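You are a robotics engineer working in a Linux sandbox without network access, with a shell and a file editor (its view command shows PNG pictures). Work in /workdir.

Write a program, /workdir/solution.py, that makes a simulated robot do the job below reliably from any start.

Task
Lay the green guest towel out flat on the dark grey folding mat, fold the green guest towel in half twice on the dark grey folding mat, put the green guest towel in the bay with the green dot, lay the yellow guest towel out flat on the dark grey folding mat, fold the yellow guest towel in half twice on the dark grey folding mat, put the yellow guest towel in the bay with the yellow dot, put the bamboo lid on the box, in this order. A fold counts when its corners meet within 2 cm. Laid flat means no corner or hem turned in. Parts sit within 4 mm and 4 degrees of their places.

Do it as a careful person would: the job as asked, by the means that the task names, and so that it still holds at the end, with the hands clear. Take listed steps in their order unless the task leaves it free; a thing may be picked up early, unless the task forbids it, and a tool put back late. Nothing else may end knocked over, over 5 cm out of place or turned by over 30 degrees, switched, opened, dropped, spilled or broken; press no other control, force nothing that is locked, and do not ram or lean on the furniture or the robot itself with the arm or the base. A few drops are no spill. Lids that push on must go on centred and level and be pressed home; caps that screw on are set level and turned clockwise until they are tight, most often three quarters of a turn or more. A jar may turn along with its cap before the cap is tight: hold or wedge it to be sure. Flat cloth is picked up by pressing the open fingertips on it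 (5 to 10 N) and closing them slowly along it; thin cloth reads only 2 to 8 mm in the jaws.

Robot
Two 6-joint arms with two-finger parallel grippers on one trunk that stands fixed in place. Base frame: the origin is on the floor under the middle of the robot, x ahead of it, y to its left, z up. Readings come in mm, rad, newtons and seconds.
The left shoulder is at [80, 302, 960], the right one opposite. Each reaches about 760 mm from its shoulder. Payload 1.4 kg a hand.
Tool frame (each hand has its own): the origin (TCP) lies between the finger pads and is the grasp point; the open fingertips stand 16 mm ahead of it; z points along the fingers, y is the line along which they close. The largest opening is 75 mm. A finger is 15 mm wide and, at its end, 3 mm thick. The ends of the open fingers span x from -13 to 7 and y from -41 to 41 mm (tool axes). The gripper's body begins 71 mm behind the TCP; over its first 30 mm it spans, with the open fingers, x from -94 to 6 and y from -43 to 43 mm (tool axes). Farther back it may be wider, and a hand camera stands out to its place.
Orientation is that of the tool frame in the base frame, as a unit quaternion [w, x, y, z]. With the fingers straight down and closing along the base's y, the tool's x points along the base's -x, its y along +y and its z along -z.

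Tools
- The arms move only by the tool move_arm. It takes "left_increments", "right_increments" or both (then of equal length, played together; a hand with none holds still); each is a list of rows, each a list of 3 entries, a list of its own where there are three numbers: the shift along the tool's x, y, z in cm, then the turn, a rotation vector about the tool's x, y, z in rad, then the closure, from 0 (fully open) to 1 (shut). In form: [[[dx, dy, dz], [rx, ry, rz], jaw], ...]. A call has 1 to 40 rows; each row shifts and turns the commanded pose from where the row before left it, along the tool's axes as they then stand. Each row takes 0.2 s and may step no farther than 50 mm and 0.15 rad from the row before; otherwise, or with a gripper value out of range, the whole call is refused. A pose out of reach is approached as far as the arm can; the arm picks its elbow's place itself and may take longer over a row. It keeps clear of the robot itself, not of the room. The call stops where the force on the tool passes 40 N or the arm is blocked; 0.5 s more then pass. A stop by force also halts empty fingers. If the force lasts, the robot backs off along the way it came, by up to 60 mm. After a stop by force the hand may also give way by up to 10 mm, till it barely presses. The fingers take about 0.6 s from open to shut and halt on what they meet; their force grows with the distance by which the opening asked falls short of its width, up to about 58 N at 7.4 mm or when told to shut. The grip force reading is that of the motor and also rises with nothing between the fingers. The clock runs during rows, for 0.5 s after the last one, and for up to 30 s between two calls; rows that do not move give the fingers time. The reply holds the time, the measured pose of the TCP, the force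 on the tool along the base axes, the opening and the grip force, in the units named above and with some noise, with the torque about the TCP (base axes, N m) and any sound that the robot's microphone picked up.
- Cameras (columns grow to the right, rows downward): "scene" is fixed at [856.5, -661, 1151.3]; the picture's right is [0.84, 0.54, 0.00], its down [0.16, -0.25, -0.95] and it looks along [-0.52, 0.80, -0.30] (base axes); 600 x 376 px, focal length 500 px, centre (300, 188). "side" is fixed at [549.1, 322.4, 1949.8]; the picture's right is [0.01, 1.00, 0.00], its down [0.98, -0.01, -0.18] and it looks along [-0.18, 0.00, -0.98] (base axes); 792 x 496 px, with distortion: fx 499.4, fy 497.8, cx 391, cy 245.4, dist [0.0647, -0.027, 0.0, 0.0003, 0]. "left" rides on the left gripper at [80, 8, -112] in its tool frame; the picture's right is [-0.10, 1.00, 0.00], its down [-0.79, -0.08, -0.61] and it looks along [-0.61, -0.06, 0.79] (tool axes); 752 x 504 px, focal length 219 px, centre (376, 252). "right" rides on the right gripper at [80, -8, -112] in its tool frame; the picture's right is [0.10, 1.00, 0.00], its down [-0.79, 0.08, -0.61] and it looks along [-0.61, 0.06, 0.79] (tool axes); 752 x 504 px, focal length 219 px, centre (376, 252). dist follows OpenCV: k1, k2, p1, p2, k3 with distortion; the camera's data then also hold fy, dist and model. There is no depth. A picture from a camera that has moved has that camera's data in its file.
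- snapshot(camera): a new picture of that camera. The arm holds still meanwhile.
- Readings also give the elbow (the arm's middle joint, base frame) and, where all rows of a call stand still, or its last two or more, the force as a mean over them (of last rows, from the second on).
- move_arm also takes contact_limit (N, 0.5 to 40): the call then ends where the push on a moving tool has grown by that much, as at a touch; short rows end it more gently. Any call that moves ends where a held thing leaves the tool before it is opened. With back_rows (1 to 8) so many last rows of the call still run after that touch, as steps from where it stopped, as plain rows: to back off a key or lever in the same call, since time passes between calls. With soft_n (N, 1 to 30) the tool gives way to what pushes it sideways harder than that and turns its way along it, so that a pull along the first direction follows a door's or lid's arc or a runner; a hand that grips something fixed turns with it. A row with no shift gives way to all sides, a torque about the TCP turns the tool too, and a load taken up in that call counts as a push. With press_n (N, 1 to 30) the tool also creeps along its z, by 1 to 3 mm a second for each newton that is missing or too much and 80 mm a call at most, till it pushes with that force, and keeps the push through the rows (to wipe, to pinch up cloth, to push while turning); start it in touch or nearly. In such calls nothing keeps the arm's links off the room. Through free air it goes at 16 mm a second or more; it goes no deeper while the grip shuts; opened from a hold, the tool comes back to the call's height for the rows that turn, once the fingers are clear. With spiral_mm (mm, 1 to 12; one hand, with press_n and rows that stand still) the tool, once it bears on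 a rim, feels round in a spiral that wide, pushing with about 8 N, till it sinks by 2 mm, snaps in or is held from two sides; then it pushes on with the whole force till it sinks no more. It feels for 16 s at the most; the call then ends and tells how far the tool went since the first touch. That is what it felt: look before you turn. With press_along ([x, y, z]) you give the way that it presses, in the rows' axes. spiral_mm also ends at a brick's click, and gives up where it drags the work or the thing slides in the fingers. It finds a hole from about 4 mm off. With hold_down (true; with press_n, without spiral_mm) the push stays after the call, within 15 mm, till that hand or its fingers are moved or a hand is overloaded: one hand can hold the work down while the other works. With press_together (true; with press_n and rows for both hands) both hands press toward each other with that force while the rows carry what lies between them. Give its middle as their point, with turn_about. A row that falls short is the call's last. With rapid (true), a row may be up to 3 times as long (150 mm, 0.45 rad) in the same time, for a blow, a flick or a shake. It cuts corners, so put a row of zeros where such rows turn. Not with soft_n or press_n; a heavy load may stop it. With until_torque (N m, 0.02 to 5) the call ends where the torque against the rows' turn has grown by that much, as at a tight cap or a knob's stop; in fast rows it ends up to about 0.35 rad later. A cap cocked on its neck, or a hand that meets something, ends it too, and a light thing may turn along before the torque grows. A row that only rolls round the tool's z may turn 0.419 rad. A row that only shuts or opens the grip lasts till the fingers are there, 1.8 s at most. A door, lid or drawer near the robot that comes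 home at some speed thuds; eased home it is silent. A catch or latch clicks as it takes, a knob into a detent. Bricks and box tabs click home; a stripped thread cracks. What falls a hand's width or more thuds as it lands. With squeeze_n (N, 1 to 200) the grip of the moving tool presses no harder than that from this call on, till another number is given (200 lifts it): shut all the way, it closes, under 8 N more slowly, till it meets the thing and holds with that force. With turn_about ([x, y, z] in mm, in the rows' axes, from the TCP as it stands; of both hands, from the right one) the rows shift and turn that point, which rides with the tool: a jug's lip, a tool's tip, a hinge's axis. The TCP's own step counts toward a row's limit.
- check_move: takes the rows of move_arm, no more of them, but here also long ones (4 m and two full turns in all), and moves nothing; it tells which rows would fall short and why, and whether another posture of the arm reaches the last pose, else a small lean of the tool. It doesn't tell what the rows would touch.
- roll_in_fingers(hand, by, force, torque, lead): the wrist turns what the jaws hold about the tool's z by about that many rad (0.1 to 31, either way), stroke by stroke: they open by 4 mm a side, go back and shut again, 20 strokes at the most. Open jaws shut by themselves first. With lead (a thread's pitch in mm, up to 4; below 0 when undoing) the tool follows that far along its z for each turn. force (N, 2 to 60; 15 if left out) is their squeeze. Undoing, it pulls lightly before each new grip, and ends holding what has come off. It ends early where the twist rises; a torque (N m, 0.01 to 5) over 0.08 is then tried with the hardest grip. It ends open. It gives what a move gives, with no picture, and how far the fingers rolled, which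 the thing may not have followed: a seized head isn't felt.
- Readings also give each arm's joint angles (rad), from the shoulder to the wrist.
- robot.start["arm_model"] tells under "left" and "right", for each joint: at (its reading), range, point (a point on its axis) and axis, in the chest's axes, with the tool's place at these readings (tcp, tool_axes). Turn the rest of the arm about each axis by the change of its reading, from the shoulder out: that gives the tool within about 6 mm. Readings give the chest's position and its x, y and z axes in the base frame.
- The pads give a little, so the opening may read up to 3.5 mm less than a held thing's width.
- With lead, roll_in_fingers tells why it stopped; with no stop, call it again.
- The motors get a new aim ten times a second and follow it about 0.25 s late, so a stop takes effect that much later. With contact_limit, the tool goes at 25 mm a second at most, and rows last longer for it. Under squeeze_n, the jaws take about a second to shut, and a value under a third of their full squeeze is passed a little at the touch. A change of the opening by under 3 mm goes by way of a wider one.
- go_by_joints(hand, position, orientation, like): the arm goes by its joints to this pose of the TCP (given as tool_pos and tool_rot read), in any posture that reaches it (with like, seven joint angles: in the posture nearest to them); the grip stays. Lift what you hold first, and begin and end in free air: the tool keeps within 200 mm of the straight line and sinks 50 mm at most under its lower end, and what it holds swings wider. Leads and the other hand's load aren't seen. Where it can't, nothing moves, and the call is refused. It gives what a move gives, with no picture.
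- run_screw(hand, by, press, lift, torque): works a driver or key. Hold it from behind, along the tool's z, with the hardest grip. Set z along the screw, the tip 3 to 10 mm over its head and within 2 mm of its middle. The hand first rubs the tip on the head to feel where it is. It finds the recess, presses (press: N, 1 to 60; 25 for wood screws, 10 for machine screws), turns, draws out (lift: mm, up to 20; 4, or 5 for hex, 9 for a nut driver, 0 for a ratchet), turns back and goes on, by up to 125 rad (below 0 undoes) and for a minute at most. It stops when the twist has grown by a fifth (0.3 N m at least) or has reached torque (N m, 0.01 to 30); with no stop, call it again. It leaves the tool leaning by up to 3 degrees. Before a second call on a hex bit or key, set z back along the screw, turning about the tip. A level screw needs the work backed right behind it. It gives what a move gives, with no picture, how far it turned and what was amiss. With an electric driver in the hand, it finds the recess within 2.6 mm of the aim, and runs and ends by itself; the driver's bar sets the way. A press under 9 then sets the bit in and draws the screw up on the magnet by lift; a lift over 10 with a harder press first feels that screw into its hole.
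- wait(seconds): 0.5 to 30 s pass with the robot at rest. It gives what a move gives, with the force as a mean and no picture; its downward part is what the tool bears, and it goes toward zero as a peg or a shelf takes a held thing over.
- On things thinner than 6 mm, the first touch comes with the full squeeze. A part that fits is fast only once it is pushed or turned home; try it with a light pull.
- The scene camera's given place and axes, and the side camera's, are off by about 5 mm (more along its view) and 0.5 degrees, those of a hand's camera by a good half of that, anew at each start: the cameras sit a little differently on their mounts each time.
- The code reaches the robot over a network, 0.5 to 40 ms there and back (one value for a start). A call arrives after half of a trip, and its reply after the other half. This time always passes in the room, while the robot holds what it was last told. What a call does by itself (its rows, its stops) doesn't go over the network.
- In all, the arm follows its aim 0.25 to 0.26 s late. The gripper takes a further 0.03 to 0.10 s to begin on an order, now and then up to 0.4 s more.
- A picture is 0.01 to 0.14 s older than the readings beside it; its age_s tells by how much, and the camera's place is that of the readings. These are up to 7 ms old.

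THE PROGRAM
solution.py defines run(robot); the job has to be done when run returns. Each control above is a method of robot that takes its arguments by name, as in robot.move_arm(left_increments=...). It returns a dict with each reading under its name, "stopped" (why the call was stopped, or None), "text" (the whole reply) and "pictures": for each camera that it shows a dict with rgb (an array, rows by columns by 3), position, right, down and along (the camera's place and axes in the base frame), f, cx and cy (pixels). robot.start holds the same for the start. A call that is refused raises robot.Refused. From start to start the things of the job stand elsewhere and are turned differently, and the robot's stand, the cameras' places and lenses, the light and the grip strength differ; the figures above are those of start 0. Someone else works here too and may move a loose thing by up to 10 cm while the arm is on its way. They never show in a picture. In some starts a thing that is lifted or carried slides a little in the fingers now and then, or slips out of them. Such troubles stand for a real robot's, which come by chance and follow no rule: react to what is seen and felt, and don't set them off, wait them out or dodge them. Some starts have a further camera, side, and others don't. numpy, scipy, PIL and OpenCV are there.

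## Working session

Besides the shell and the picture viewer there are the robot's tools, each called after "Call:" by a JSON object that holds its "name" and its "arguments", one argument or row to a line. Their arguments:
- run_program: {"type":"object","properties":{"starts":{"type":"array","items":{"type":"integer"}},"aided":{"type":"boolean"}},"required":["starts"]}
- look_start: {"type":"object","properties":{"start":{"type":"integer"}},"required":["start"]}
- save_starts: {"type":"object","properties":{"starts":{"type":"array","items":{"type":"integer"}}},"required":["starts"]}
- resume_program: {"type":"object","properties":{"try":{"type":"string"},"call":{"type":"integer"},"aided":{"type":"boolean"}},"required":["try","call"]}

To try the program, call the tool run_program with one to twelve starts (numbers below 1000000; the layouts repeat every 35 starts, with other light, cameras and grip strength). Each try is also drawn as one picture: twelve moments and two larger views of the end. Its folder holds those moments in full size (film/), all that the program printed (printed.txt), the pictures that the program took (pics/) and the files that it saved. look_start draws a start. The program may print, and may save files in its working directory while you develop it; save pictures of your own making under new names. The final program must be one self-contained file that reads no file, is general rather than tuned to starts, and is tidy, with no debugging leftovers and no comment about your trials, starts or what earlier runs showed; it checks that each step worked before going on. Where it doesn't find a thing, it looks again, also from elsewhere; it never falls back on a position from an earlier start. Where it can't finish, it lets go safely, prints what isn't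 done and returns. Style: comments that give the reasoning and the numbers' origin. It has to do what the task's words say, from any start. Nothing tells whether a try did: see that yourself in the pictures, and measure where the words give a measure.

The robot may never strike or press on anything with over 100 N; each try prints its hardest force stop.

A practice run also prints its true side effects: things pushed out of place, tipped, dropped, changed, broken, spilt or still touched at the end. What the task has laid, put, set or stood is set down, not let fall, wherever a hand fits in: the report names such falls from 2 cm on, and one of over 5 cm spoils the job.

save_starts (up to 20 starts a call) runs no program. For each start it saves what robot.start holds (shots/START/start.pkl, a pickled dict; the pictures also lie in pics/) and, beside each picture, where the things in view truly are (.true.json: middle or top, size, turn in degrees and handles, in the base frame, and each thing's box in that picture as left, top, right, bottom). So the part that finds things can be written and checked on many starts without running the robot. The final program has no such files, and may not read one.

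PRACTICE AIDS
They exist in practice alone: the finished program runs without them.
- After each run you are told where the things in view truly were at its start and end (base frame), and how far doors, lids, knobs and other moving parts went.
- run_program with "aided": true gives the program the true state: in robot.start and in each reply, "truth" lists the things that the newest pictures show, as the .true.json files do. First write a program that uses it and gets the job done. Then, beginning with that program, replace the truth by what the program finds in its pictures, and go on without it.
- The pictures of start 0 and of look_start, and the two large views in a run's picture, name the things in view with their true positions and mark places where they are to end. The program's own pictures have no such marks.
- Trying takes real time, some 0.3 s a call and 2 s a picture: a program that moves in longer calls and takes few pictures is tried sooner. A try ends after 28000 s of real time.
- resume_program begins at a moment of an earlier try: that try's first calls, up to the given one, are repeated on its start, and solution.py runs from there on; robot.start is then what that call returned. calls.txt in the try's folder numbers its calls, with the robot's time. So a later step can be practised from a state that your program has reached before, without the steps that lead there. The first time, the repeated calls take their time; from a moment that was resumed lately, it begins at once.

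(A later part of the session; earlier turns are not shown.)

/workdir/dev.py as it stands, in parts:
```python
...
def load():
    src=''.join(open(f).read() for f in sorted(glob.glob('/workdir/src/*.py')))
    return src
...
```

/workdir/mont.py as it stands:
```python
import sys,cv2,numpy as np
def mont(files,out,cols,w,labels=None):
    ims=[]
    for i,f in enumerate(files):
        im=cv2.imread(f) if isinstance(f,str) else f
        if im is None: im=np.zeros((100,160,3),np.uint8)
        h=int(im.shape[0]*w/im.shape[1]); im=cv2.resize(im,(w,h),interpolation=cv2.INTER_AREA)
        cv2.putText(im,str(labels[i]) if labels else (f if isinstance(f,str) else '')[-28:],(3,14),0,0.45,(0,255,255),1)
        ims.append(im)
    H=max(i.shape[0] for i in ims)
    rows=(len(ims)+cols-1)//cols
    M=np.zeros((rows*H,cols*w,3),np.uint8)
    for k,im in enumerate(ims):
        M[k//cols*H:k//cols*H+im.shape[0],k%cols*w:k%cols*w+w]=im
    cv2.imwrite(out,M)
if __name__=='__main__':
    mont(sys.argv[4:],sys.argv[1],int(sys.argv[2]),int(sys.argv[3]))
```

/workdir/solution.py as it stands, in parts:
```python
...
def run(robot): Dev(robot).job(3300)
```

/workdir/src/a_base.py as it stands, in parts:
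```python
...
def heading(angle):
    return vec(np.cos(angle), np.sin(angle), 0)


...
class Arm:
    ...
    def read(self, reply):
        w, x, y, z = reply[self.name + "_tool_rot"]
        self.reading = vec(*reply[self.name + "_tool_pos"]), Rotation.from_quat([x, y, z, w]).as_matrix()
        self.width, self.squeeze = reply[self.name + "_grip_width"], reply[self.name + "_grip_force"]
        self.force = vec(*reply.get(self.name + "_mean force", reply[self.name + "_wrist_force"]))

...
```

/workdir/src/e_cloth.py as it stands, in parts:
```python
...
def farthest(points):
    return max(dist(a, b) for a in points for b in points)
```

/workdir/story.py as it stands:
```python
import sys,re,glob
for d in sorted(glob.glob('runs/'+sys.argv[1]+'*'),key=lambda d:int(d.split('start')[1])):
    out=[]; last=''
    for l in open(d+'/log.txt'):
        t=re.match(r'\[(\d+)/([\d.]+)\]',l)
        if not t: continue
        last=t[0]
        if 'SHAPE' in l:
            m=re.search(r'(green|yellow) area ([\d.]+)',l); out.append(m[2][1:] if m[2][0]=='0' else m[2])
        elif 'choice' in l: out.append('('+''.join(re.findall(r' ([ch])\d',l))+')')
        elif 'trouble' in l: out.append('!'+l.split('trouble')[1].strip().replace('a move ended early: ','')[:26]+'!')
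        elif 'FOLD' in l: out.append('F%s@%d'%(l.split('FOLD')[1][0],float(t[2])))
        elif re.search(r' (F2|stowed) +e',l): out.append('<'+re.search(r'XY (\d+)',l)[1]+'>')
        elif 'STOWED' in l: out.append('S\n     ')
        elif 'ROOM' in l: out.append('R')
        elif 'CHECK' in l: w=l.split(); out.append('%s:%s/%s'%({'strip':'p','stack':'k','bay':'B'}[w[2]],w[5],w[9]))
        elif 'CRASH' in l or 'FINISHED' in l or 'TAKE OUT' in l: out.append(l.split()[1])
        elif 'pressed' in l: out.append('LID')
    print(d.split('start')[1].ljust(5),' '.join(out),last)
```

View /workdir/view/a.png

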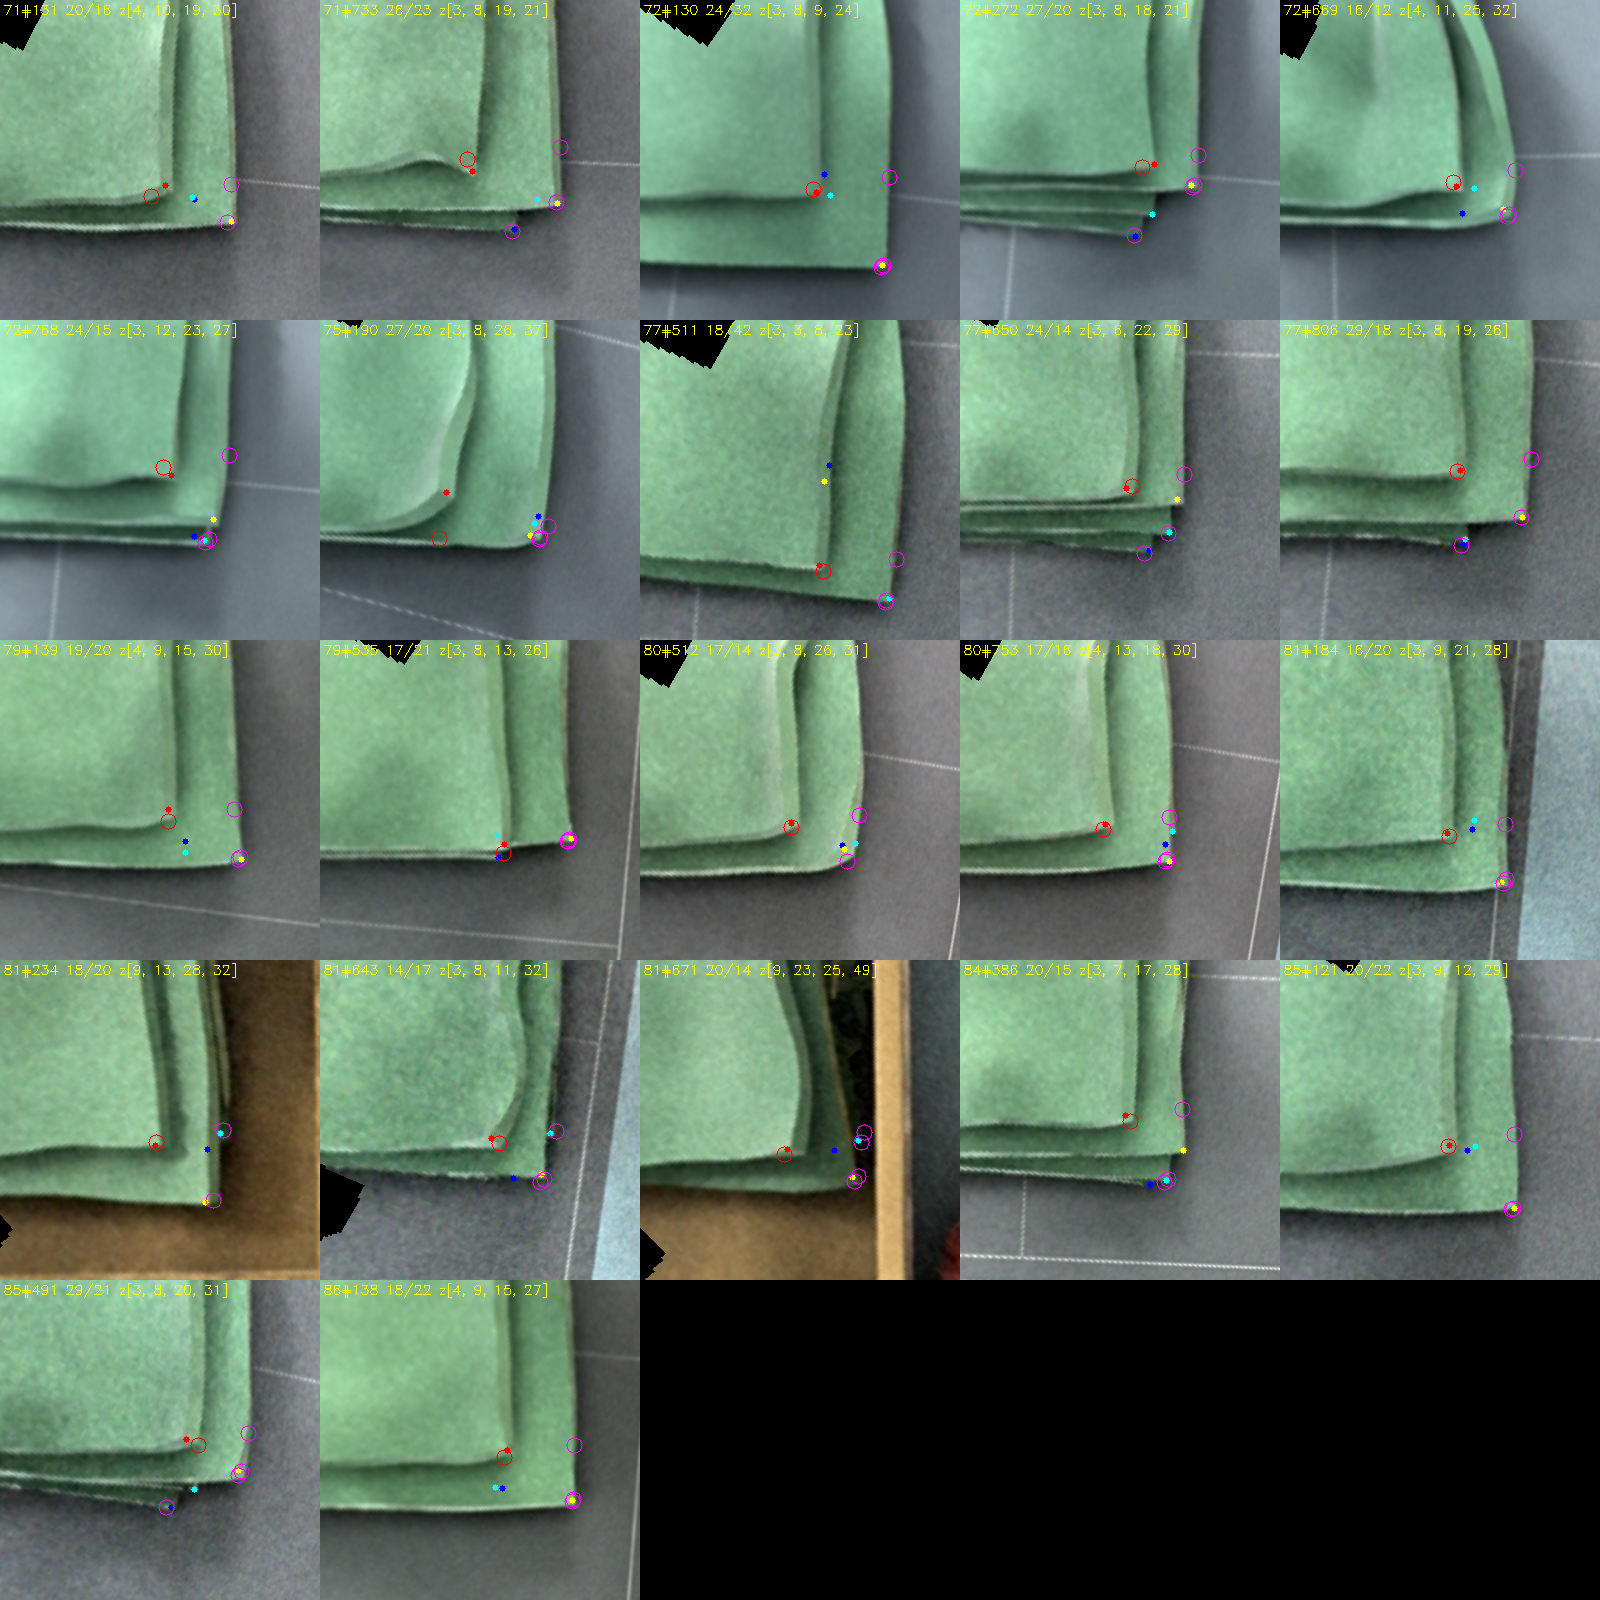

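```bash
cd /workdir && cat > f2s.py <<'E'
import pickle,glob,sys,re,numpy as np
from dev import *
X=[]
for d in sorted(sum((glob.glob('runs/'+p+'*') for p in sys.argv[1:]),[]),key=lambda d:(d[5:8],int(d.split('start')[1]))):
    try: F=pickle.load(open(d+'/folds.pkl','rb'))
    except: continue
    log=open(d+'/log.txt').read().split('\n')
    for a,b in zip(F,F[1:]):
        if (a['k'],b['k'])!=(1,2) or a['C'] is None: continue
        i=[k for k,l in enumerate(log) if 'FOLD2 #%d '%b['call'] in l][0]
        e=[l for l in log[:i] if '   end ' in l][-1].split(); arm,way,flap,moved=e[2],int(e[4]),float(e[6]),float(e[8])
        p,yaw,half=a['block']; N=heading(yaw); E=heading(yaw+np.pi/2)*way; A,B=a['C'],b['C']; u=(A-p)@E
        fx=sorted([k for k in range(4) if u[k]>0],key=lambda k:A[k,2]); mv=sorted([k for k in range(4) if u[k]<=0],key=lambda k:-A[k,2])
        if len(fx)!=2: continue
        f=lambda v:np.round([v@E,v@N]).astype(int).tolist()
        print(d[5:].ljust(14),arm.ljust(5),way,'flap %.0f moved %.0f len %.0f'%(flap,moved,2*half[1]),'rest0',f(A[fx].mean(0)-p),'turn0',f(A[mv].mean(0)-p),'rest moved',f(B[fx].mean(0)-A[fx].mean(0)),'landed',f(B[mv].mean(0)-B[fx].mean(0)),'L34',f(B[mv[0]]-B[mv[1]]),'was',f(A[mv[0]]-A[mv[1]]),'XY %d'%farthest(B),'at',p[:2].astype(int))
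E
python f2s.py 060 061 062
cat > f1r.py <<'E'
import subprocess,re,numpy as np
X=[];Y=[]
for l in subprocess.run('python f1s.py 062',shell=True,capture_output=True,text=True).stdout.strip().split('\n'):
    lab=list(map(int,l[3:7])); m=re.findall(r'([FN]) n *([+-]\d+) e *([+-]\d+)',l); c=eval(re.findall(r'\]  (\[.*?\]) miss',l)[0])
    s=[1 if k=='F' else -1 for k,_,_ in m]; Y.append([s[0]*int(m[0][1]),s[1]*int(m[1][1]),s[0]*int(m[0][2]),s[1]*int(m[1][2])]); X.append([c[lab[0]]+c[lab[3]],c[lab[1]]+c[lab[2]],1])
X=np.array(X,float);Y=np.array(Y,float)
B=np.linalg.lstsq(X,Y,rcond=None)[0]; print(B.round(2),(Y-X@B).std(0),Y.mean(0),Y.std(0))
M=Y@np.array([[.5,.5,0,0],[-.5,.5,0,0],[0,0,.5,.5]]).T; print('mean n, half slant, e',M.mean(0),M.std(0)); B=np.linalg.lstsq(X,M,rcond=None)[0]; print(B.round(2),(M-X@B).std(0))
E
python f1r.py
```

```text
061_start6     right 1 flap 35 moved 203 len 256 rest0 [128, 54] turn0 [-129, 56] rest moved [-5, 0] landed [0, -6] L34 [17, 1] was [-1, 2] XY 17 at [419   9]
061_start8     left  -1 flap 36 moved 197 len 256 rest0 [130, 48] turn0 [-128, 52] rest moved [-3, 1] landed [-11, -2] L34 [20, 0] was [-2, 4] XY 23 at [426  32]
061_start8     right 1 flap 35 moved 205 len 260 rest0 [127, 54] turn0 [-129, 56] rest moved [-4, 3] landed [0, 8] L34 [14, -8] was [8, -6] XY 19 at [425   5]
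061_start10    right 1 flap 35 moved 206 len 262 rest0 [127, 56] turn0 [-131, 52] rest moved [-6, 0] landed [-18, 16] L34 [30, -19] was [-11, -20] XY 49 at [429   1]
061_start10    right 1 flap 35 moved 203 len 258 rest0 [125, 55] turn0 [-132, 54] rest moved [-6, 7] landed [-7, 6] L34 [9, -1] was [8, 0] XY 17 at [424 -13]
061_start10    right 1 flap 36 moved 201 len 257 rest0 [128, 55] turn0 [-128, 58] rest moved [-12, 2] landed [6, 1] L34 [15, 1] was [3, 2] XY 15 at [421  -3]
061_start10    right 1 flap 34 moved 203 len 255 rest0 [129, 55] turn0 [-129, 60] rest moved [-5, 6] landed [-19, 16] L34 [25, -3] was [-2, -9] XY 40 at [422   1]
061_start13    left  -1 flap 36 moved 199 len 255 rest0 [129, 54] turn0 [-128, 52] rest moved [-6, 6] landed [-11, 9] L34 [16, 3] was [0, 5] XY 21 at [475  84]
061_start13    right 1 flap 34 moved 204 len 257 rest0 [127, 55] turn0 [-129, 58] rest moved [-7, 0] landed [1, -1] L34 [9, 4] was [4, 5] XY 16 at [426  -4]
061_start13    right 1 flap 37 moved 198 len 252 rest0 [127, 55] turn0 [-130, 54] rest moved [-9, 4] landed [-3, 1] L34 [16, 3] was [2, 2] XY 16 at [425   0]
061_start17    left  1 flap 43 moved 170 len 256 rest0 [127, 53] turn0 [-127, 52] rest moved [-19, 7] landed [-8, -2] L34 [10, -9] was [9, -11] XY 16 at [425  80]
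061_start18    right 1 flap 35 moved 196 len 254 rest0 [127, 56] turn0 [-130, 54] rest moved [-2, 1] landed [-18, -1] L34 [26, 0] was [0, 1] XY 35 at [422   3]
061_start21    right 1 flap 36 moved 198 len 257 rest0 [126, 56] turn0 [-131, 51] rest moved [-16, 8] landed [-2, 2] L34 [9, 6] was [7, 9] XY 11 at [424 -47]
061_start22    right -1 flap 41 moved 179 len 253 rest0 [128, 56] turn0 [-128, 52] rest moved [-19, 5] landed [-4, -3] L34 [14, 0] was [3, 5] XY 14 at [423 -57]
061_start23    left  -1 flap 35 moved 199 len 256 rest0 [130, 54] turn0 [-126, 57] rest moved [-12, 5] landed [-6, 10] L34 [13, 0] was [5, 1] XY 16 at [464  81]
061_start23    left  1 flap 41 moved 175 len 255 rest0 [126, 56] turn0 [-131, 54] rest moved [-25, 6] landed [-3, 5] L34 [12, 4] was [4, 5] XY 12 at [426   3]
061_start23    right 1 flap 34 moved 206 len 254 rest0 [127, 52] turn0 [-130, 51] rest moved [-2, 4] landed [9, 18] L34 [15, 4] was [1, 9] XY 29 at [428  -2]
061_start25    left  1 flap 40 moved 180 len 257 rest0 [128, 50] turn0 [-128, 55] rest moved [-21, 9] landed [-17, 2] L34 [8, 7] was [10, 11] XY 26 at [442  81]
061_start26    right 1 flap 36 moved 199 len 256 rest0 [127, 52] turn0 [-129, 53] rest moved [-2, -1] landed [-11, 7] L34 [15, 6] was [0, 8] XY 19 at [438 -27]
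061_start26    right 1 flap 33 moved 207 len 255 rest0 [129, 51] turn0 [-128, 53] rest moved [4, 2] landed [-19, 8] L34 [13, 0] was [2, 6] XY 26 at [437 -29]
062_start71    right 1 flap 33 moved 215 len 256 rest0 [127, 55] turn0 [-129, 52] rest moved [-6, -1] landed [4, 5] L34 [16, 4] was [0, 7] XY 16 at [420 -10]
062_start71    right 1 flap 34 moved 217 len 260 rest0 [126, 58] turn0 [-130, 56] rest moved [-15, 6] landed [-1, -4] L34 [22, 6] was [9, 5] XY 23 at [419  -9]
062_start72    right 1 flap 34 moved 214 len 256 rest0 [127, 53] turn0 [-130, 50] rest moved [0, -3] landed [10, 14] L34 [18, 13] was [0, 16] XY 32 at [455  41]
062_start72    left  1 flap 43 moved 180 len 257 rest0 [126, 58] turn0 [-129, 53] rest moved [-24, 5] landed [9, -12] L34 [10, 4] was [3, 4] XY 20 at [462  61]
062_start72    left  1 flap 41 moved 189 len 258 rest0 [127, 57] turn0 [-130, 56] rest moved [-19, 2] landed [5, 4] L34 [11, 4] was [5, 6] XY 12 at [459  60]
062_start72    left  1 flap 42 moved 178 len 254 rest0 [127, 52] turn0 [-130, 47] rest moved [-20, 4] landed [-1, -7] L34 [11, 9] was [4, 9] XY 15 at [469  60]
062_start75    right 1 flap 34 moved 213 len 256 rest0 [127, 55] turn0 [-130, 52] rest moved [1, -5] landed [-8, 6] L34 [20, 3] was [2, 6] XY 20 at [424  24]
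062_start77    right 1 flap 33 moved 222 len 257 rest0 [126, 51] turn0 [-129, 54] rest moved [-4, 1] landed [12, 31] L34 [17, 5] was [1, 7] XY 42 at [463  52]
062_start77    left  1 flap 41 moved 190 len 258 rest0 [128, 56] turn0 [-130, 55] rest moved [-21, 5] landed [0, -9] L34 [12, 1] was [8, 3] XY 14 at [469  74]
062_start77    left  1 flap 40 moved 186 len 256 rest0 [127, 55] turn0 [-131, 51] rest moved [-25, 4] landed [8, -11] L34 [-16, -9] was [-4, -11] XY 18 at [471  76]
062_start79    right 1 flap 37 moved 205 len 257 rest0 [127, 53] turn0 [-130, 51] rest moved [-7, 2] landed [7, -1] L34 [19, 6] was [0, 7] XY 20 at [ 433 -100]
062_start79    right 1 flap 36 moved 208 len 257 rest0 [126, 56] turn0 [-130, 58] rest moved [-11, 1] landed [13, 0] L34 [16, -7] was [1, -2] XY 21 at [421 -84]
062_start80    right 1 flap 34 moved 212 len 258 rest0 [129, 55] turn0 [-128, 55] rest moved [4, -3] landed [-5, 5] L34 [-13, -3] was [-5, -7] XY 14 at [422 -18]
062_start80    right 1 flap 32 moved 214 len 254 rest0 [128, 53] turn0 [-130, 50] rest moved [9, -4] landed [-6, 6] L34 [16, 3] was [4, 7] XY 16 at [426 -15]
062_start81    right 1 flap 34 moved 212 len 258 rest0 [128, 55] turn0 [-131, 53] rest moved [-4, -2] landed [3, 12] L34 [14, 10] was [3, 11] XY 20 at [445 -21]
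062_start81    right 1 flap 34 moved 217 len 263 rest0 [119, 50] turn0 [-130, 56] rest moved [1, 5] landed [1, 2] L34 [8, 6] was [12, 3] XY 17 at [443 -22]
062_start84    left  1 flap 41 moved 186 len 255 rest0 [127, 53] turn0 [-130, 50] rest moved [-21, 6] landed [0, -11] L34 [14, 6] was [6, 7] XY 15 at [464  63]
062_start85    right 1 flap 33 moved 212 len 254 rest0 [127, 52] turn0 [-130, 50] rest moved [-5, 2] landed [6, 11] L34 [16, 12] was [2, 12] XY 22 at [436  23]
062_start85    right 1 flap 34 moved 212 len 257 rest0 [128, 56] turn0 [-130, 53] rest moved [-7, 2] landed [8, -11] L34 [13, 3] was [8, 5] XY 21 at [436  18]
062_start86    right 1 flap 36 moved 207 len 256 rest0 [125, 52] turn0 [-130, 51] rest moved [-13, 7] landed [13, -1] L34 [16, 9] was [-3, 10] XY 22 at [446 -57]
[[ 0.46  0.27 -0.15 -0.12]
 [ 0.53  0.96  0.1   0.11]
 [-1.   10.53  3.86  4.3 ]] [4.41969341 3.90950808 4.90624411 3.4468959 ] [-5.82926829  4.87804878  4.26829268  4.48780488] [5.85142234 6.17704295 5.06554305 3.61650654]
mean n, half slant, e [-0.47560976  5.35365854  4.37804878] [5.20430312 3.01872995 4.14049085]
[[ 0.37 -0.1  -0.14]
 [ 0.75  0.22  0.11]
 [ 4.76  5.76  4.08]] [3.17615503 2.70573666 3.9702111 ]
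```

```bash
cd /workdir && for s in 71 75 79 82 84 85 86; do echo == $s; grep -A7 -E "corners lie" runs/062_start$s/log.txt | grep -E "corners lie|pinch |SHAPE" | cut -c1-110 | sed -E 's/^\[[0-9]*\/([0-9]*)\.[0-9]\] */\1 /' | tr '\n' '|' | sed 's/trouble/\n/g' | sed -E 's/SHAPE [0-9]+ #[0-9]+ green//g; s/whole//g; s/ top [0-9]+ at \[[-0-9, ]*\]//g'; echo; done
```

```text
== 71
166 
 the towel's corners lie 20 mm apart|171  area 0.30  open 0.27|185 pinch 24.0 ('l', 4.0, 14.9)|199  area 0.42 PART open 0.4|318 
 the towel's corners lie 15 mm apart|324  area 0.54  open 0.51|335 pinch 24.0 ('l', 0.0, 39.0)|343 pinch 31.0 ('l', 2.8, 50.4)|355  area 0.71  open 0.68|366 pinch  ('l', 4.4, 37.6) ('r', 4.4, 31.7)|447 
 the towel's corners lie 19 mm apart|454  area 0.54  open 0.51|466 pinch 24.0 ('r', 0.0, 39.6)|476 pinch 31.0 ('r', 0.0, 33.9)|486 pinch 38.0 ('r', 3.6, 50.9)|607 
 the towel's corners lie 26 mm apart|614  area 0.55  open 0.52|624 pinch 24.0 ('r', 3.2, 51.2)|636  area 0.47  open 0.45|647 pinch  ('l', 0.0, 35.5) ('r', 12.4, 48.9)|973 
 the towel's corners lie 26 mm apart|978  area 0.29  open 0.27|994 pinch 24.0 ('l', 4.8, 5.7)|1006  area 0.57  open 0.55|
== 75
265 
 the towel's corners lie 27 mm apart|270  area 0.30  open 0.27|280 pinch 24.0 ('l', 3.4, 53.2)|294  area 0.47 PART open 0.45|306 pinch  ('l', 4.8, 45.9) ('r', 6.1, 31.6)|399 
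 the towel's corners lie 17 mm apart|406  area 0.55  open 0.52|415 pinch 24.0 ('r', 3.4, 53.1)|427  area 0.40  open 0.37|437 pinch  ('l', 4.0, 48.3) ('r', 8.8, 52.3)|628 
 the towel's corners lie 17 mm apart|633  area 0.54  open 0.51|647 pinch 24.0 ('r', 3.3, 20.7)|660  area 0.56  open 0.52|673 pinch  ('l', 8.5, 37.3) ('r', 7.6, 40.6)|
== 79
179 
 the towel's corners lie 21 mm apart|184  area 0.29  open 0.27|197 pinch 24.0 ('r', 3.1, 57.0)|209  area 0.45  open 0.44|312 
 the towel's corners lie 19 mm apart|318  area 0.54  open 0.5|328 pinch 24.0 ('l', 3.5, 56.8)|338  area 0.56  open 0.53|351 pinch  ('l', 7.0, 45.6) ('r', 5.1, 35.2)|689 
 the towel's corners lie 19 mm apart|694  area 0.31  open 0.28|703 pinch 24.0 ('r', 0.0, 5.5)|710 pinch 31.0 ('r', 2.7, 57.2)|723  area 0.22  open 0.21|918 
 the towel's corners lie 27 mm apart|925  area 0.55  open 0.51|935 pinch 24.0 ('r', 2.7, 57.2)|948  area 0.47  open 0.46|965 pinch  ('l', 7.8, 9.1) ('r', 6.6, 41.9)|
== 82
205 
 the towel's corners lie 17 mm apart|211  area 0.54  open 0.51|220 pinch 24.0 ('r', 3.4, 58.7)|232  area 0.51  open 0.5|243 pinch  ('l', 7.6, 51.6) ('r', 6.7, 39.1)|582 
 the towel's corners lie 19 mm apart|588  area 0.54  open 0.51|599 pinch 24.0 ('r', 3.4, 58.8)|611  area 0.41  open 0.4|624 pinch  ('l', 5.6, 45.1) ('r', 8.1, 36.2)|870 
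 the towel's corners lie 17 mm apart|876  area 0.53  open 0.52|886 pinch 24.0 ('r', 3.1, 59.3)|899  area 0.54  open 0.52|913 pinch  ('l', 7.3, 53.5) ('r', 7.3, 12.2)|
== 84
513 
 the towel's corners lie 20 mm apart|518  area 0.28  open 0.27|528 pinch 24.0 ('l', 3.1, 60.2)|543  area 0.26 PART open 0.24|557 pinch  ('l', 4.6, 44.0)|714 
 the towel's corners lie 18 mm apart|720  area 0.55  open 0.51|730 pinch 24.0 ('r', 3.1, 60.0)|741  area 0.45  open 0.42|755 pinch  ('l', 4.8, 59.3) ('r', 4.8, 60.1)|941 
 the towel's corners lie 15 mm apart|947  area 0.54  open 0.5|960 pinch 24.0 ('r', 0.0, 5.0)|972 pinch 31.0 ('r', 3.8, 10.5)|984  area 0.48  open 0.46|
== 85
169 
 the towel's corners lie 21 mm apart|173  area 0.29  open 0.27|188 pinch 24.0 ('l', 5.0, 6.0)|200  area 0.39  open 0.37|210 pinch  ('l', 3.8, 48.3)|223  area 0.65  open 0.61|291 
 the towel's corners lie 15 mm apart|298  area 0.53  open 0.5|309 pinch 24.0 ('r', 0.0, 44.1)|322 pinch 31.0 ('r', 2.5, 58.4)|334  area 0.57  open 0.53|351 pinch  ('l', 3.2, 57.9) ('r', 7.5, 12.5)|442 
 the towel's corners lie 18 mm apart|448  area 0.54  open 0.51|461 pinch 24.0 ('r', 0.0, 44.6)|474 pinch 31.0 ('r', 4.8, 10.2)|485  area 0.42  open 0.4|676 
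 the towel's corners lie 30 mm apart|681  area 0.29  open 0.27|691 pinch 24.0 ('l', 0.0, 44.1)|703 pinch 31.0 ('l', 4.0, 13.3)|714  area 0.45  open 0.43|734 pinch  ('l', 4.2, 57.8) ('r', 8.2, 10.7)|834 
 the towel's corners lie 15 mm apart|840  area 0.56  open 0.51|849 pinch 24.0 ('r', 3.5, 40.1)|861  area 0.50  open 0.47|877 pinch  ('l', 6.8, 5.8) ('r', 2.8, 58.7)|
== 86
178 
 the towel's corners lie 27 mm apart|183  area 0.31  open 0.28|198 pinch 24.0 ('l', 0.5, 0.2)|212 pinch 31.0 ('l', 6.4, 20.7)|231  area 0.31 PART open 0.3|241 pinch  ('l', 14.5, 60.0) ('r', 0.0, 46.2)|541 
 the towel's corners lie 16 mm apart|548  area 0.54  open 0.5|562 pinch 24.0 ('l', 3.2, 60.3)|573  area 0.40  open 0.36|1104 
 the towel's corners lie 15 mm apart|1111  area 0.55  open 0.51|1122 pinch 24.0 ('r', 0.0, 45.8)|1135 pinch 31.0 ('r', 4.8, 11.5)|1147  area 0.35  open 0.34|1159 pinch  ('l', 3.9, 49.6) ('r', 8.1, 52.6)|
```

```bash
cd /workdir && python story.py 061 | cut -c1-420; python story.py 060 | cut -c1-400; ls shots | head -50 | tr '\n' ' '; cat vis.py | head -30
```

```text
4     R R R .46 (cc) !the towel is not in the fi! .46 (cc) 1.04 (cc) !out of reach! 1.04 1.08 !out of reach! R .55 (c) .56 (ch) !the towel clings to the ri! .94 !the towel clings to the ri! .96 .89 (cc) (cc) 1.03 F1@369 !the towel has no four stra! R R R R .16 (c) .44 (ch) .42 (ch) .44 (c) .38 (c) .53 (ch) .74 (ch) (cc) .81 (ch) (ch) .82 !the towel clings to the ri! 1.03 (cc) 1.05 1.06 F1@804 !the first fold is not e
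6     R R .26 (ch) .44 (ch) .68 (ch) .54 (cc) 1.02 1.06 F1@219 !the towel has no four stra! R R R R .13 (c) .61 (cc) .95 1.01 1.04 1.08 F1@409 !the towel has no four stra! R R .41 (c) .56 (cc) .67 (cc) .64 (ch) .75 (ch) !the towel is not in the fi! .75 (cc) .90 (ch) .95 (cc) !the towel is not in the fi! !the towel clings to the ri! .97 (ch) .99 1.04 (cc) 1.04 1.07 F1@792 F2@818 <17> [2454/858.3]
8     R R .46 (cc) 1.05 F1@111 F2@139 <23> <28> S
      .43 (ch) (ch) (cc) !stopped in row 8 (left han! .37 (ch) (cc) .37 (c) !stopped in row 5 (right ha! .42 (c) !stopped in row 4 (right ha! .44 (c) .49 (ch) .48 (c) .42 (cc) .41 (c) .34 (cc) .78 (ch) !the towel clings to the ri! .75 (cc) 1.04 1.06 F1@630 F2@655 <20> <18> S
      TAKE .47 (cc) [2449/776.0]
10    R R .35 (ch) .78 (cc) 1.05 F1@136 F2@167 <50> <64> S
      .47 (ch) !the towel clings to the ri! .91 (cc) .99 1.04 F1@342 F2@371 <17> <29> S
      TAKE .40 (ch) (ch) !the towel clings to the ri! .60 (ch) 1.00 1.03 F1@562 F2@589 <15> <15> S
      TAKE .47 (ch) .61 (cc) .99 1.01 1.01 (cc) 1.00 1.01 F1@825 F2@853 <40> [2405/857.8]
13    R R .46 (cc) 1.01 (cc) (cc) 1.04 1.05 F1@154 F2@182 <21> <21> S
      .46 (ch) (ch) (c) .47 (ch) .69 (cc) 1.01 1.05 F1@352 F2@386 <16> <20> S
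      TAKE .59 (ch) .64 (cc) .91 1.02 1.05 1.04 F1@599 F2@626 <16> <18> S
      TAKE .42 (ch) (ch) (cc) .60 (cc) .99 1.05 F1@812 [2404/839.4]
17    R R .44 (ch) !the towel clings to the ri! .69 (ch) !out of reach! !the towel clings to the ri! .69 (ch) .38 (cc) .69 (cc) 1.01 1.05 F1@250 F2@274 <17> F2@302 <15> F2@324 <14> F2@343 <14> !no hand reaches both the f! R .29 (c) .21 (cc) (ch) (ch) (cc) (cc) (c) .22 (ch) (ch) (c) .26 (c) .36 (ch) (c) .36 (ch) (ch) (c) .52 (ch) .66 (cc) !the towel is not in the fi! .54 (ch) 1.03 !the left hand would hit so! 1.03 !th
18    R R .45 (cc) .89 (ch) .85 (cc) 1.00 1.08 (cc) 1.04 F1@209 !the towel has no four stra! R R .38 (c) .72 (ch) .95 (cc) 1.05 F1@414 !the towel has no four stra! R R .40 (c) .52 (ch) .65 (cc) .79 .94 .95 .93 (cc) 1.04 F1@631 F2@662 <35> !no hand reaches both the f! R R .32 (c) .47 (ch) (ch) .45 (c) .21 (c) .16 (c) .19 (c) [2414/853.3]
21    R R .25 (ch) (c) .50 (ch) .44 (ch) .56 (ch) !the towel clings to the ri! .91 (cc) 1.04 (cc) (ch) .99 1.07 !the towel clings to the ri! 1.05 F1@313 F2@335 <11> <18> S
      .50 (cc) !the towel is not in the fi! .52 (ch) .56 (c) !stopped in row 2 (right ha! .59 (ch) .53 (c) !stopped in row 5 (right ha! .63 (cc) .98 (cc) .94 1.01 (ch) .70 (ch) .91 (ch) !the towel clings to the ri! .72 (ch) .84 !the towel clings to the ri! 1.05 (cc) .92 (ch) !the towel is not in the fi! .89 1.04 (cc) [2405/823.4]
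22    R R .44 (ch) .63 (ch) .93 (ch) .78 (ch) .63 (ch) !the towel is not in the fi! .66 (ch) .78 (ch) (cc) 1.02 1.05 F1@322 F2@345 <14> !the right hand would hit s! R !the green towel was not fo! !the green towel was not fo! !the green towel was not fo! !the green towel was not fo! !the green towel was not fo! !the green towel was not fo! !the green towel was not fo! !the green towel was not fo! !the green towel was 
23    R R .45 (cc) 1.03 1.06 F1@127 F2@161 <17> <23> S
      .50 (ch) .93 1.05 F1@294 F2@321 <13> <13> S
      TAKE .34 (ch) .35 (ch) .60 (cc) 1.01 1.04 F1@520 F2@546 <29> <179> S
      TAKE .42 (ch) !out of reach! .42 (ch) .45 (c) .46 (c) .41 (c) .39 (ch) .37 (c) .54 (ch) (ch) [2473/846.0]
25    R R R .47 (cc) 1.01 1.07 (cc) !the towel is not in the fi! 1.02 (cc) .91 (cc) !the towel is not in the fi! .88 (cc) 1.03 (cc) .97 (cc) .95 (cc) .91 (cc) .87 1.02 (cc) 1.01 (cc) 1.00 (ch) !the towel is not in the fi! .95 !the left hand would hit so! 1.00 (cc) 1.07 (ch) .89 (cc) !out of reach! .62 (cc) .99 (cc) .80 (ch) .83 (cc) .95 1.01 1.02 1.02 F1@732 F2@759 <27> <21> S
      .57 (cc) [2402/818.8]
26    R .46 (cc) 1.05 1.06 F1@104 F2@129 <20> F2@156 <19> F2@180 <19> F2@202 <19> !no hand reaches both the f! R .30 (c) !the left hand would hit so! .30 (cc) .76 (ch) !the towel is not in the fi! .73 (ch) !the towel clings to the ri! .64 (cc) .93 (ch) .97 (cc) 1.03 F1@486 F2@516 <26> F2@545 <27> <38> S
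      .47 (ch) (c) .46 (ch) .52 (c) .44 (ch) !the towel is not in the fi! .44 (ch) .66 (cc) .91 (cc) .96 (ch) .66 (cc) [2411/844.1]
0 1 10 1000 1001 1002 1003 1004 11 12 13 14 15 16 17 18 19 2 20 21 22 23 24 25 26 27 28 29 3 30 31 32 33 34 35 36 37 38 39 4 40 41 42 43 44 5 50001 50002 50003 6 import numpy as np, cv2, pickle, glob, json
from scipy.spatial.transform import Rotation as Ro
class Cam:
    def __init__(s,P,rgb=None):
        s.p=np.array(P['position'],float); s.R=Ro.from_matrix(np.array([P['right'],P['down'],P['along']]).T).as_matrix()
        s.f=np.array([P['f'],P.get('fy',P['f'])]); s.c=np.array([P['cx'],P['cy']])-0.5; s.dist=P.get('dist'); s.rgb=rgb if rgb is not None else P.get('rgb')
    def px(s,X):
        c=(np.asarray(X,float)-s.p)@s.R; z=np.maximum(c[...,2:],1e-3); u=c[...,:2]/z
        if s.dist is not None:
            k1,k2,p1,p2,k3=s.dist; x,y=u[...,0],u[...,1]; r=np.minimum(x*x+y*y,1.5); g=1+r*(k1+r*(k2+r*k3))
            u=np.stack([x*g+2*p1*x*y+p2*(r+2*x*x),y*g+p1*(r+2*y*y)+2*p2*x*y],-1)
        return u*s.f+s.c
    def top(s,x0,x1,y0,y1,z=740,res=1.0):
        X,Y=np.meshgrid(np.arange(x1,x0,-res),np.arange(y1,y0,-res),indexing='ij')
        u=s.px(np.stack([X,Y,np.full_like(X,z,dtype=float)],-1)).astype(np.float32)
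        return cv2.remap(s.rgb,u[...,0],u[...,1],cv2.INTER_CUBIC)
def shots(run):
    run=glob.glob('runs/'+run)[0]
    S=pickle.load(open(run+'/shots.pkl','rb'))
    for s in S: s['C']=Cam(s['pic'],cv2.imread(run+'/'+s['file'])[...,::-1].copy())
    return S
def truth(s,name): return [t for t in s['truth'] if name in t['name']][0]
def start(s):
    d=pickle.load(open(f'shots/{s}/start.pkl','rb')); T={}
    for f in glob.glob(f'shots/{s}/pics/*.true.json'):
        for t in json.load(open(f))['things']: T[t['name']]=t
    d['truth']=list(T.values()); return dTraceback (most recent call last):
  File "/workdir/story.py", line 4, in <module>
    for l in open(d+'/log.txt'):
             ~~~~^^^^^^^^^^^^^^
FileNotFoundError: [Errno 2] No such file or directory: 'runs/060_start101/log.txt'
```

```bash
cd /workdir && cat seq.py; grep -c SHAPE runs/062_start8[246]/log.txt; python seq.py 8 062_start82:7:18 062_start86:13:24 062_start84:2:13 062_start79:19:24 062_start75:14:19
```

```text
"""top views of the logged shapes: seq.py RUN first last [cols]"""
import sys,glob,pickle
from dev import *
from mont import mont
from top import view,topview
ims=[];lab=[]
for spec in sys.argv[2:]:
    r,a,b=spec.split(':'); run=glob.glob('runs/'+r)[0]
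    S=pickle.load(open(run+'/shots.pkl','rb'))
    for f in pickle.load(open(run+'/shapes.pkl','rb')):
        if not int(a)<=f['n']<=int(b): continue
        mid=f['C'].mean(0) if len(f['C']) else f['middle']
        g,im=topview(view(run,S,f['views'][0]),mid,np.pi,(190,190),745,1.0); im=np.ascontiguousarray(im)
        for k,c in enumerate(g.cells(f['C']) if len(f['C']) else []): cv2.putText(im,str(k),(int(c[1])-4,int(c[0])+4),0,0.5,(0,0,255),2)
        for p,k in f['grips']:
            c=g.cells(p[None])[0]; cv2.circle(im,(int(c[1]),int(c[0])),8,(255,0,0) if k else (255,255,0),2)
        ims.append(im); lab.append('%s #%d'%(r.replace('_start','/'),f['n']))
cols=int(sys.argv[1]); mont(ims,'view/a.png',cols,1500//cols,lab)
runs/062_start82/log.txt:32
runs/062_start84/log.txt:35
runs/062_start86/log.txt:38
```

View /workdir/view/a.png

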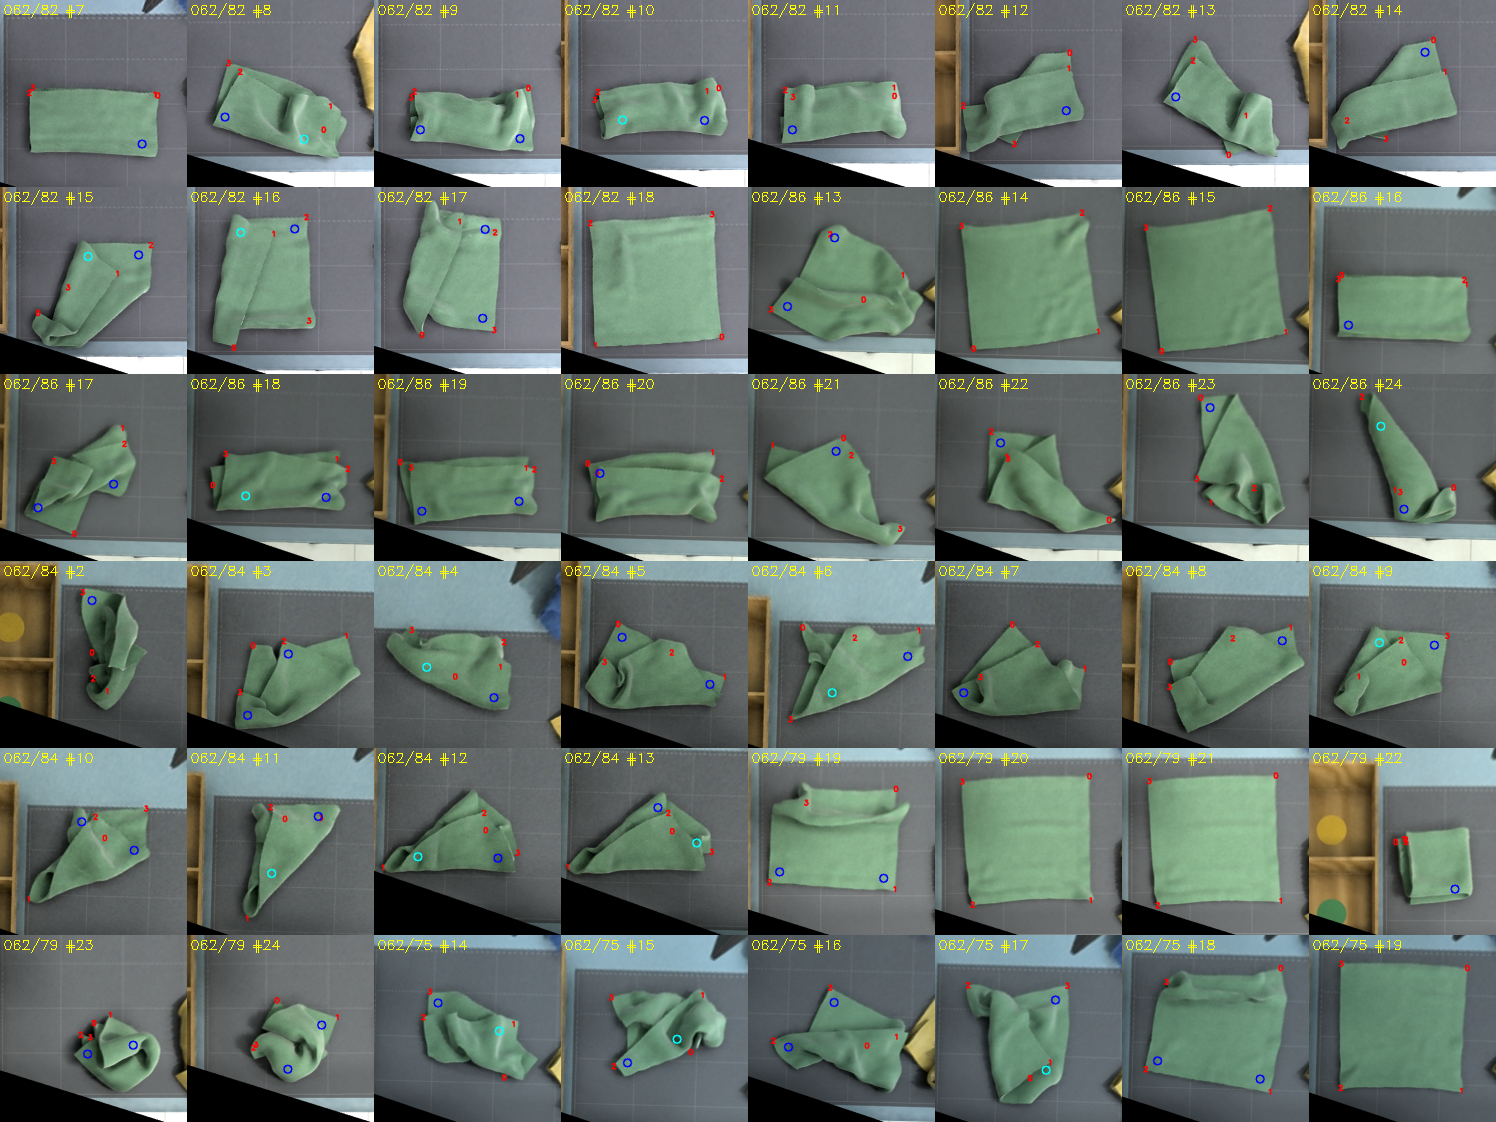

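```bash
cd /workdir && for d in runs/061_* runs/062_start81; do grep -E "F2   |stowed |STOWED" $d/log.txt | grep -B1 -A1 "stowed " | sed -E "s/^\[[0-9./]*\] +/${d: -2} /" | cut -c1-150 | grep -v '^--'; done; python cu.py 062 strip 0 30
```

```text
10 F2       e [8, -8, -4, -39] n [-1, 1, 5, 16] z [5, 13, 18, 27] XY 50 top 35
10 stowed   e [11, -11, -13, -52] n [-4, 4, 9, 8] z [10, 16, 20, 27] XY 64 top 65
10 STOWED #156 off bay (e,n) [-3.2, -5.4] box moved [-0.9, 3.6]
10 F2       e [-4, 4, -3, -12] n [3, -3, 5, 5] z [8, 10, 23, 28] XY 17 top 31
10 stowed   e [-5, 5, -5, -12] n [6, -6, 12, 16] z [14, 18, 33, 34] XY 29 top 51
10 STOWED #317 off bay (e,n) [-11.6, 14.2] box moved [-1.7, 0.3]
10 F2       e [0, 0, 13, -2] n [-1, 1, 3, 0] z [3, 8, 21, 27] XY 15 top 30
10 stowed   e [-5, 5, 7, -8] n [-1, 1, 4, 4] z [9, 9, 28, 33] XY 15 top 48
10 STOWED #482 off bay (e,n) [-8.8, 8.5] box moved [-1.5, 0.5]
13 F2       e [0, 0, -4, -19] n [-1, 1, 10, 6] z [5, 11, 19, 24] XY 21 top 31
13 stowed   e [-1, 1, -5, -19] n [1, -1, 11, 6] z [9, 15, 23, 27] XY 21 top 37
13 STOWED #189 off bay (e,n) [-5.5, 2.9] box moved [2.7, -1.1]
13 F2       e [-2, 2, 5, -3] n [8, -8, 3, -3] z [3, 8, 16, 28] XY 16 top 35
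13 stowed   e [-6, 6, 10, 0] n [8, -8, 3, 2] z [9, 9, 14, 29] XY 20 top 55
13 STOWED #335 off bay (e,n) [-19.1, 11.0] box moved [-2.8, -0.9]
13 F2       e [0, 0, 5, -11] n [5, -5, 2, -2] z [3, 9, 23, 25] XY 16 top 36
13 stowed   e [2, -2, 0, -14] n [6, -6, 7, 8] z [9, 21, 29, 34] XY 18 top 59
13 STOWED #518 off bay (e,n) [-12.3, 16.9] box moved [-2.8, -1.0]
21 F2       e [4, -4, 3, -6] n [-4, 4, 5, -1] z [7, 4, 17, 31] XY 11 top 34
21 stowed   e [3, -3, 1, -6] n [-7, 7, -2, -11] z [12, 9, 25, 33] XY 18 top 42
21 STOWED #343 off bay (e,n) [-5.0, 9.7] box moved [-1.0, 1.7]
23 F2       e [-2, 2, 0, -13] n [-3, 3, 10, 9] z [3, 11, 17, 23] XY 17 top 32
23 stowed   e [-3, 3, -6, -18] n [-2, 2, 11, 12] z [9, 13, 20, 28] XY 23 top 44
23 STOWED #142 off bay (e,n) [0.1, 5.3] box moved [2.4, -0.7]
23 F2       e [-1, 1, 3, -9] n [-1, 1, 7, 4] z [3, 9, 22, 23] XY 13 top 29
23 stowed   e [-4, 4, 5, -8] n [5, -5, -4, -2] z [9, 12, 29, 31] XY 13 top 59
23 STOWED #263 off bay (e,n) [-6.8, 17.1] box moved [-2.4, -0.9]
23 F2       e [-1, 1, 13, -1] n [-4, 4, 22, 16] z [3, 6, 12, 23] XY 29 top 32
23 stowed   e [-82, 82, 97, 82] n [10, -10, 5, 2] z [11, 9, 14, 22] XY 179 top 69
23 STOWED #427 off bay (e,n) [-33.9, 19.9] box moved [-2.5, -0.9]
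25 F2       e [-5, 5, -13, -21] n [10, -10, 5, -3] z [9, 11, 21, 31] XY 27 top 47
25 stowed   e [0, 0, -10, -14] n [10, -10, 4, -4] z [16, 25, 26, 36] XY 21 top 46
25 STOWED #627 off bay (e,n) [-15.1, 7.5] box moved [-2.3, -0.4]
26 F2       e [0, 0, -14, -27] n [-2, 2, 6, 3] z [3, 12, 25, 27] XY 27 top 44
26 stowed   e [-2, 2, -20, -33] n [-1, 1, 13, 15] z [13, 27, 30, 31] XY 38 top 50
26 STOWED #425 off bay (e,n) [-10.1, 14.8] box moved [-1.2, 1.8]
t8 F2       e [1, -1, -1, -20] n [-6, 6, -2, -8] z [6, 9, 20, 27] XY 23 top 47
t8 stowed   e [0, 0, -10, -26] n [-5, 5, -6, -8] z [9, 13, 20, 29] XY 28 top 42
t8 STOWED #127 off bay (e,n) [-3.6, 7.8] box moved [2.6, 3.7]
t8 F2       e [-3, 3, 7, -8] n [5, -5, 4, 11] z [3, 8, 14, 22] XY 20 top 36
t8 stowed   e [-2, 2, 4, -8] n [7, -7, -3, 7] z [9, 10, 21, 33] XY 18 top 50
t8 STOWED #508 off bay (e,n) [-7.1, 11.5] box moved [-2.7, -1.4]
81 F2       e [-1, 1, 7, -7] n [0, 0, 19, 8] z [3, 9, 21, 29] XY 21 top 30
81 stowed   e [-2, 2, 0, -12] n [2, -2, 18, 4] z [9, 13, 28, 32] XY 20 top 44
81 STOWED #231 off bay (e,n) [-8.9, -0.2] box moved [-0.5, 3.9]
81 F2       e [-6, 6, 4, -3] n [6, -6, 6, -1] z [3, 8, 11, 32] XY 17 top 32
81 stowed   e [-4, 4, 3, -9] n [0, 0, 10, 5] z [9, 23, 25, 49] XY 14 top 55
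81 STOWED #668 off bay (e,n) [18.7, -12.3] box moved [4.1, 1.4]
```

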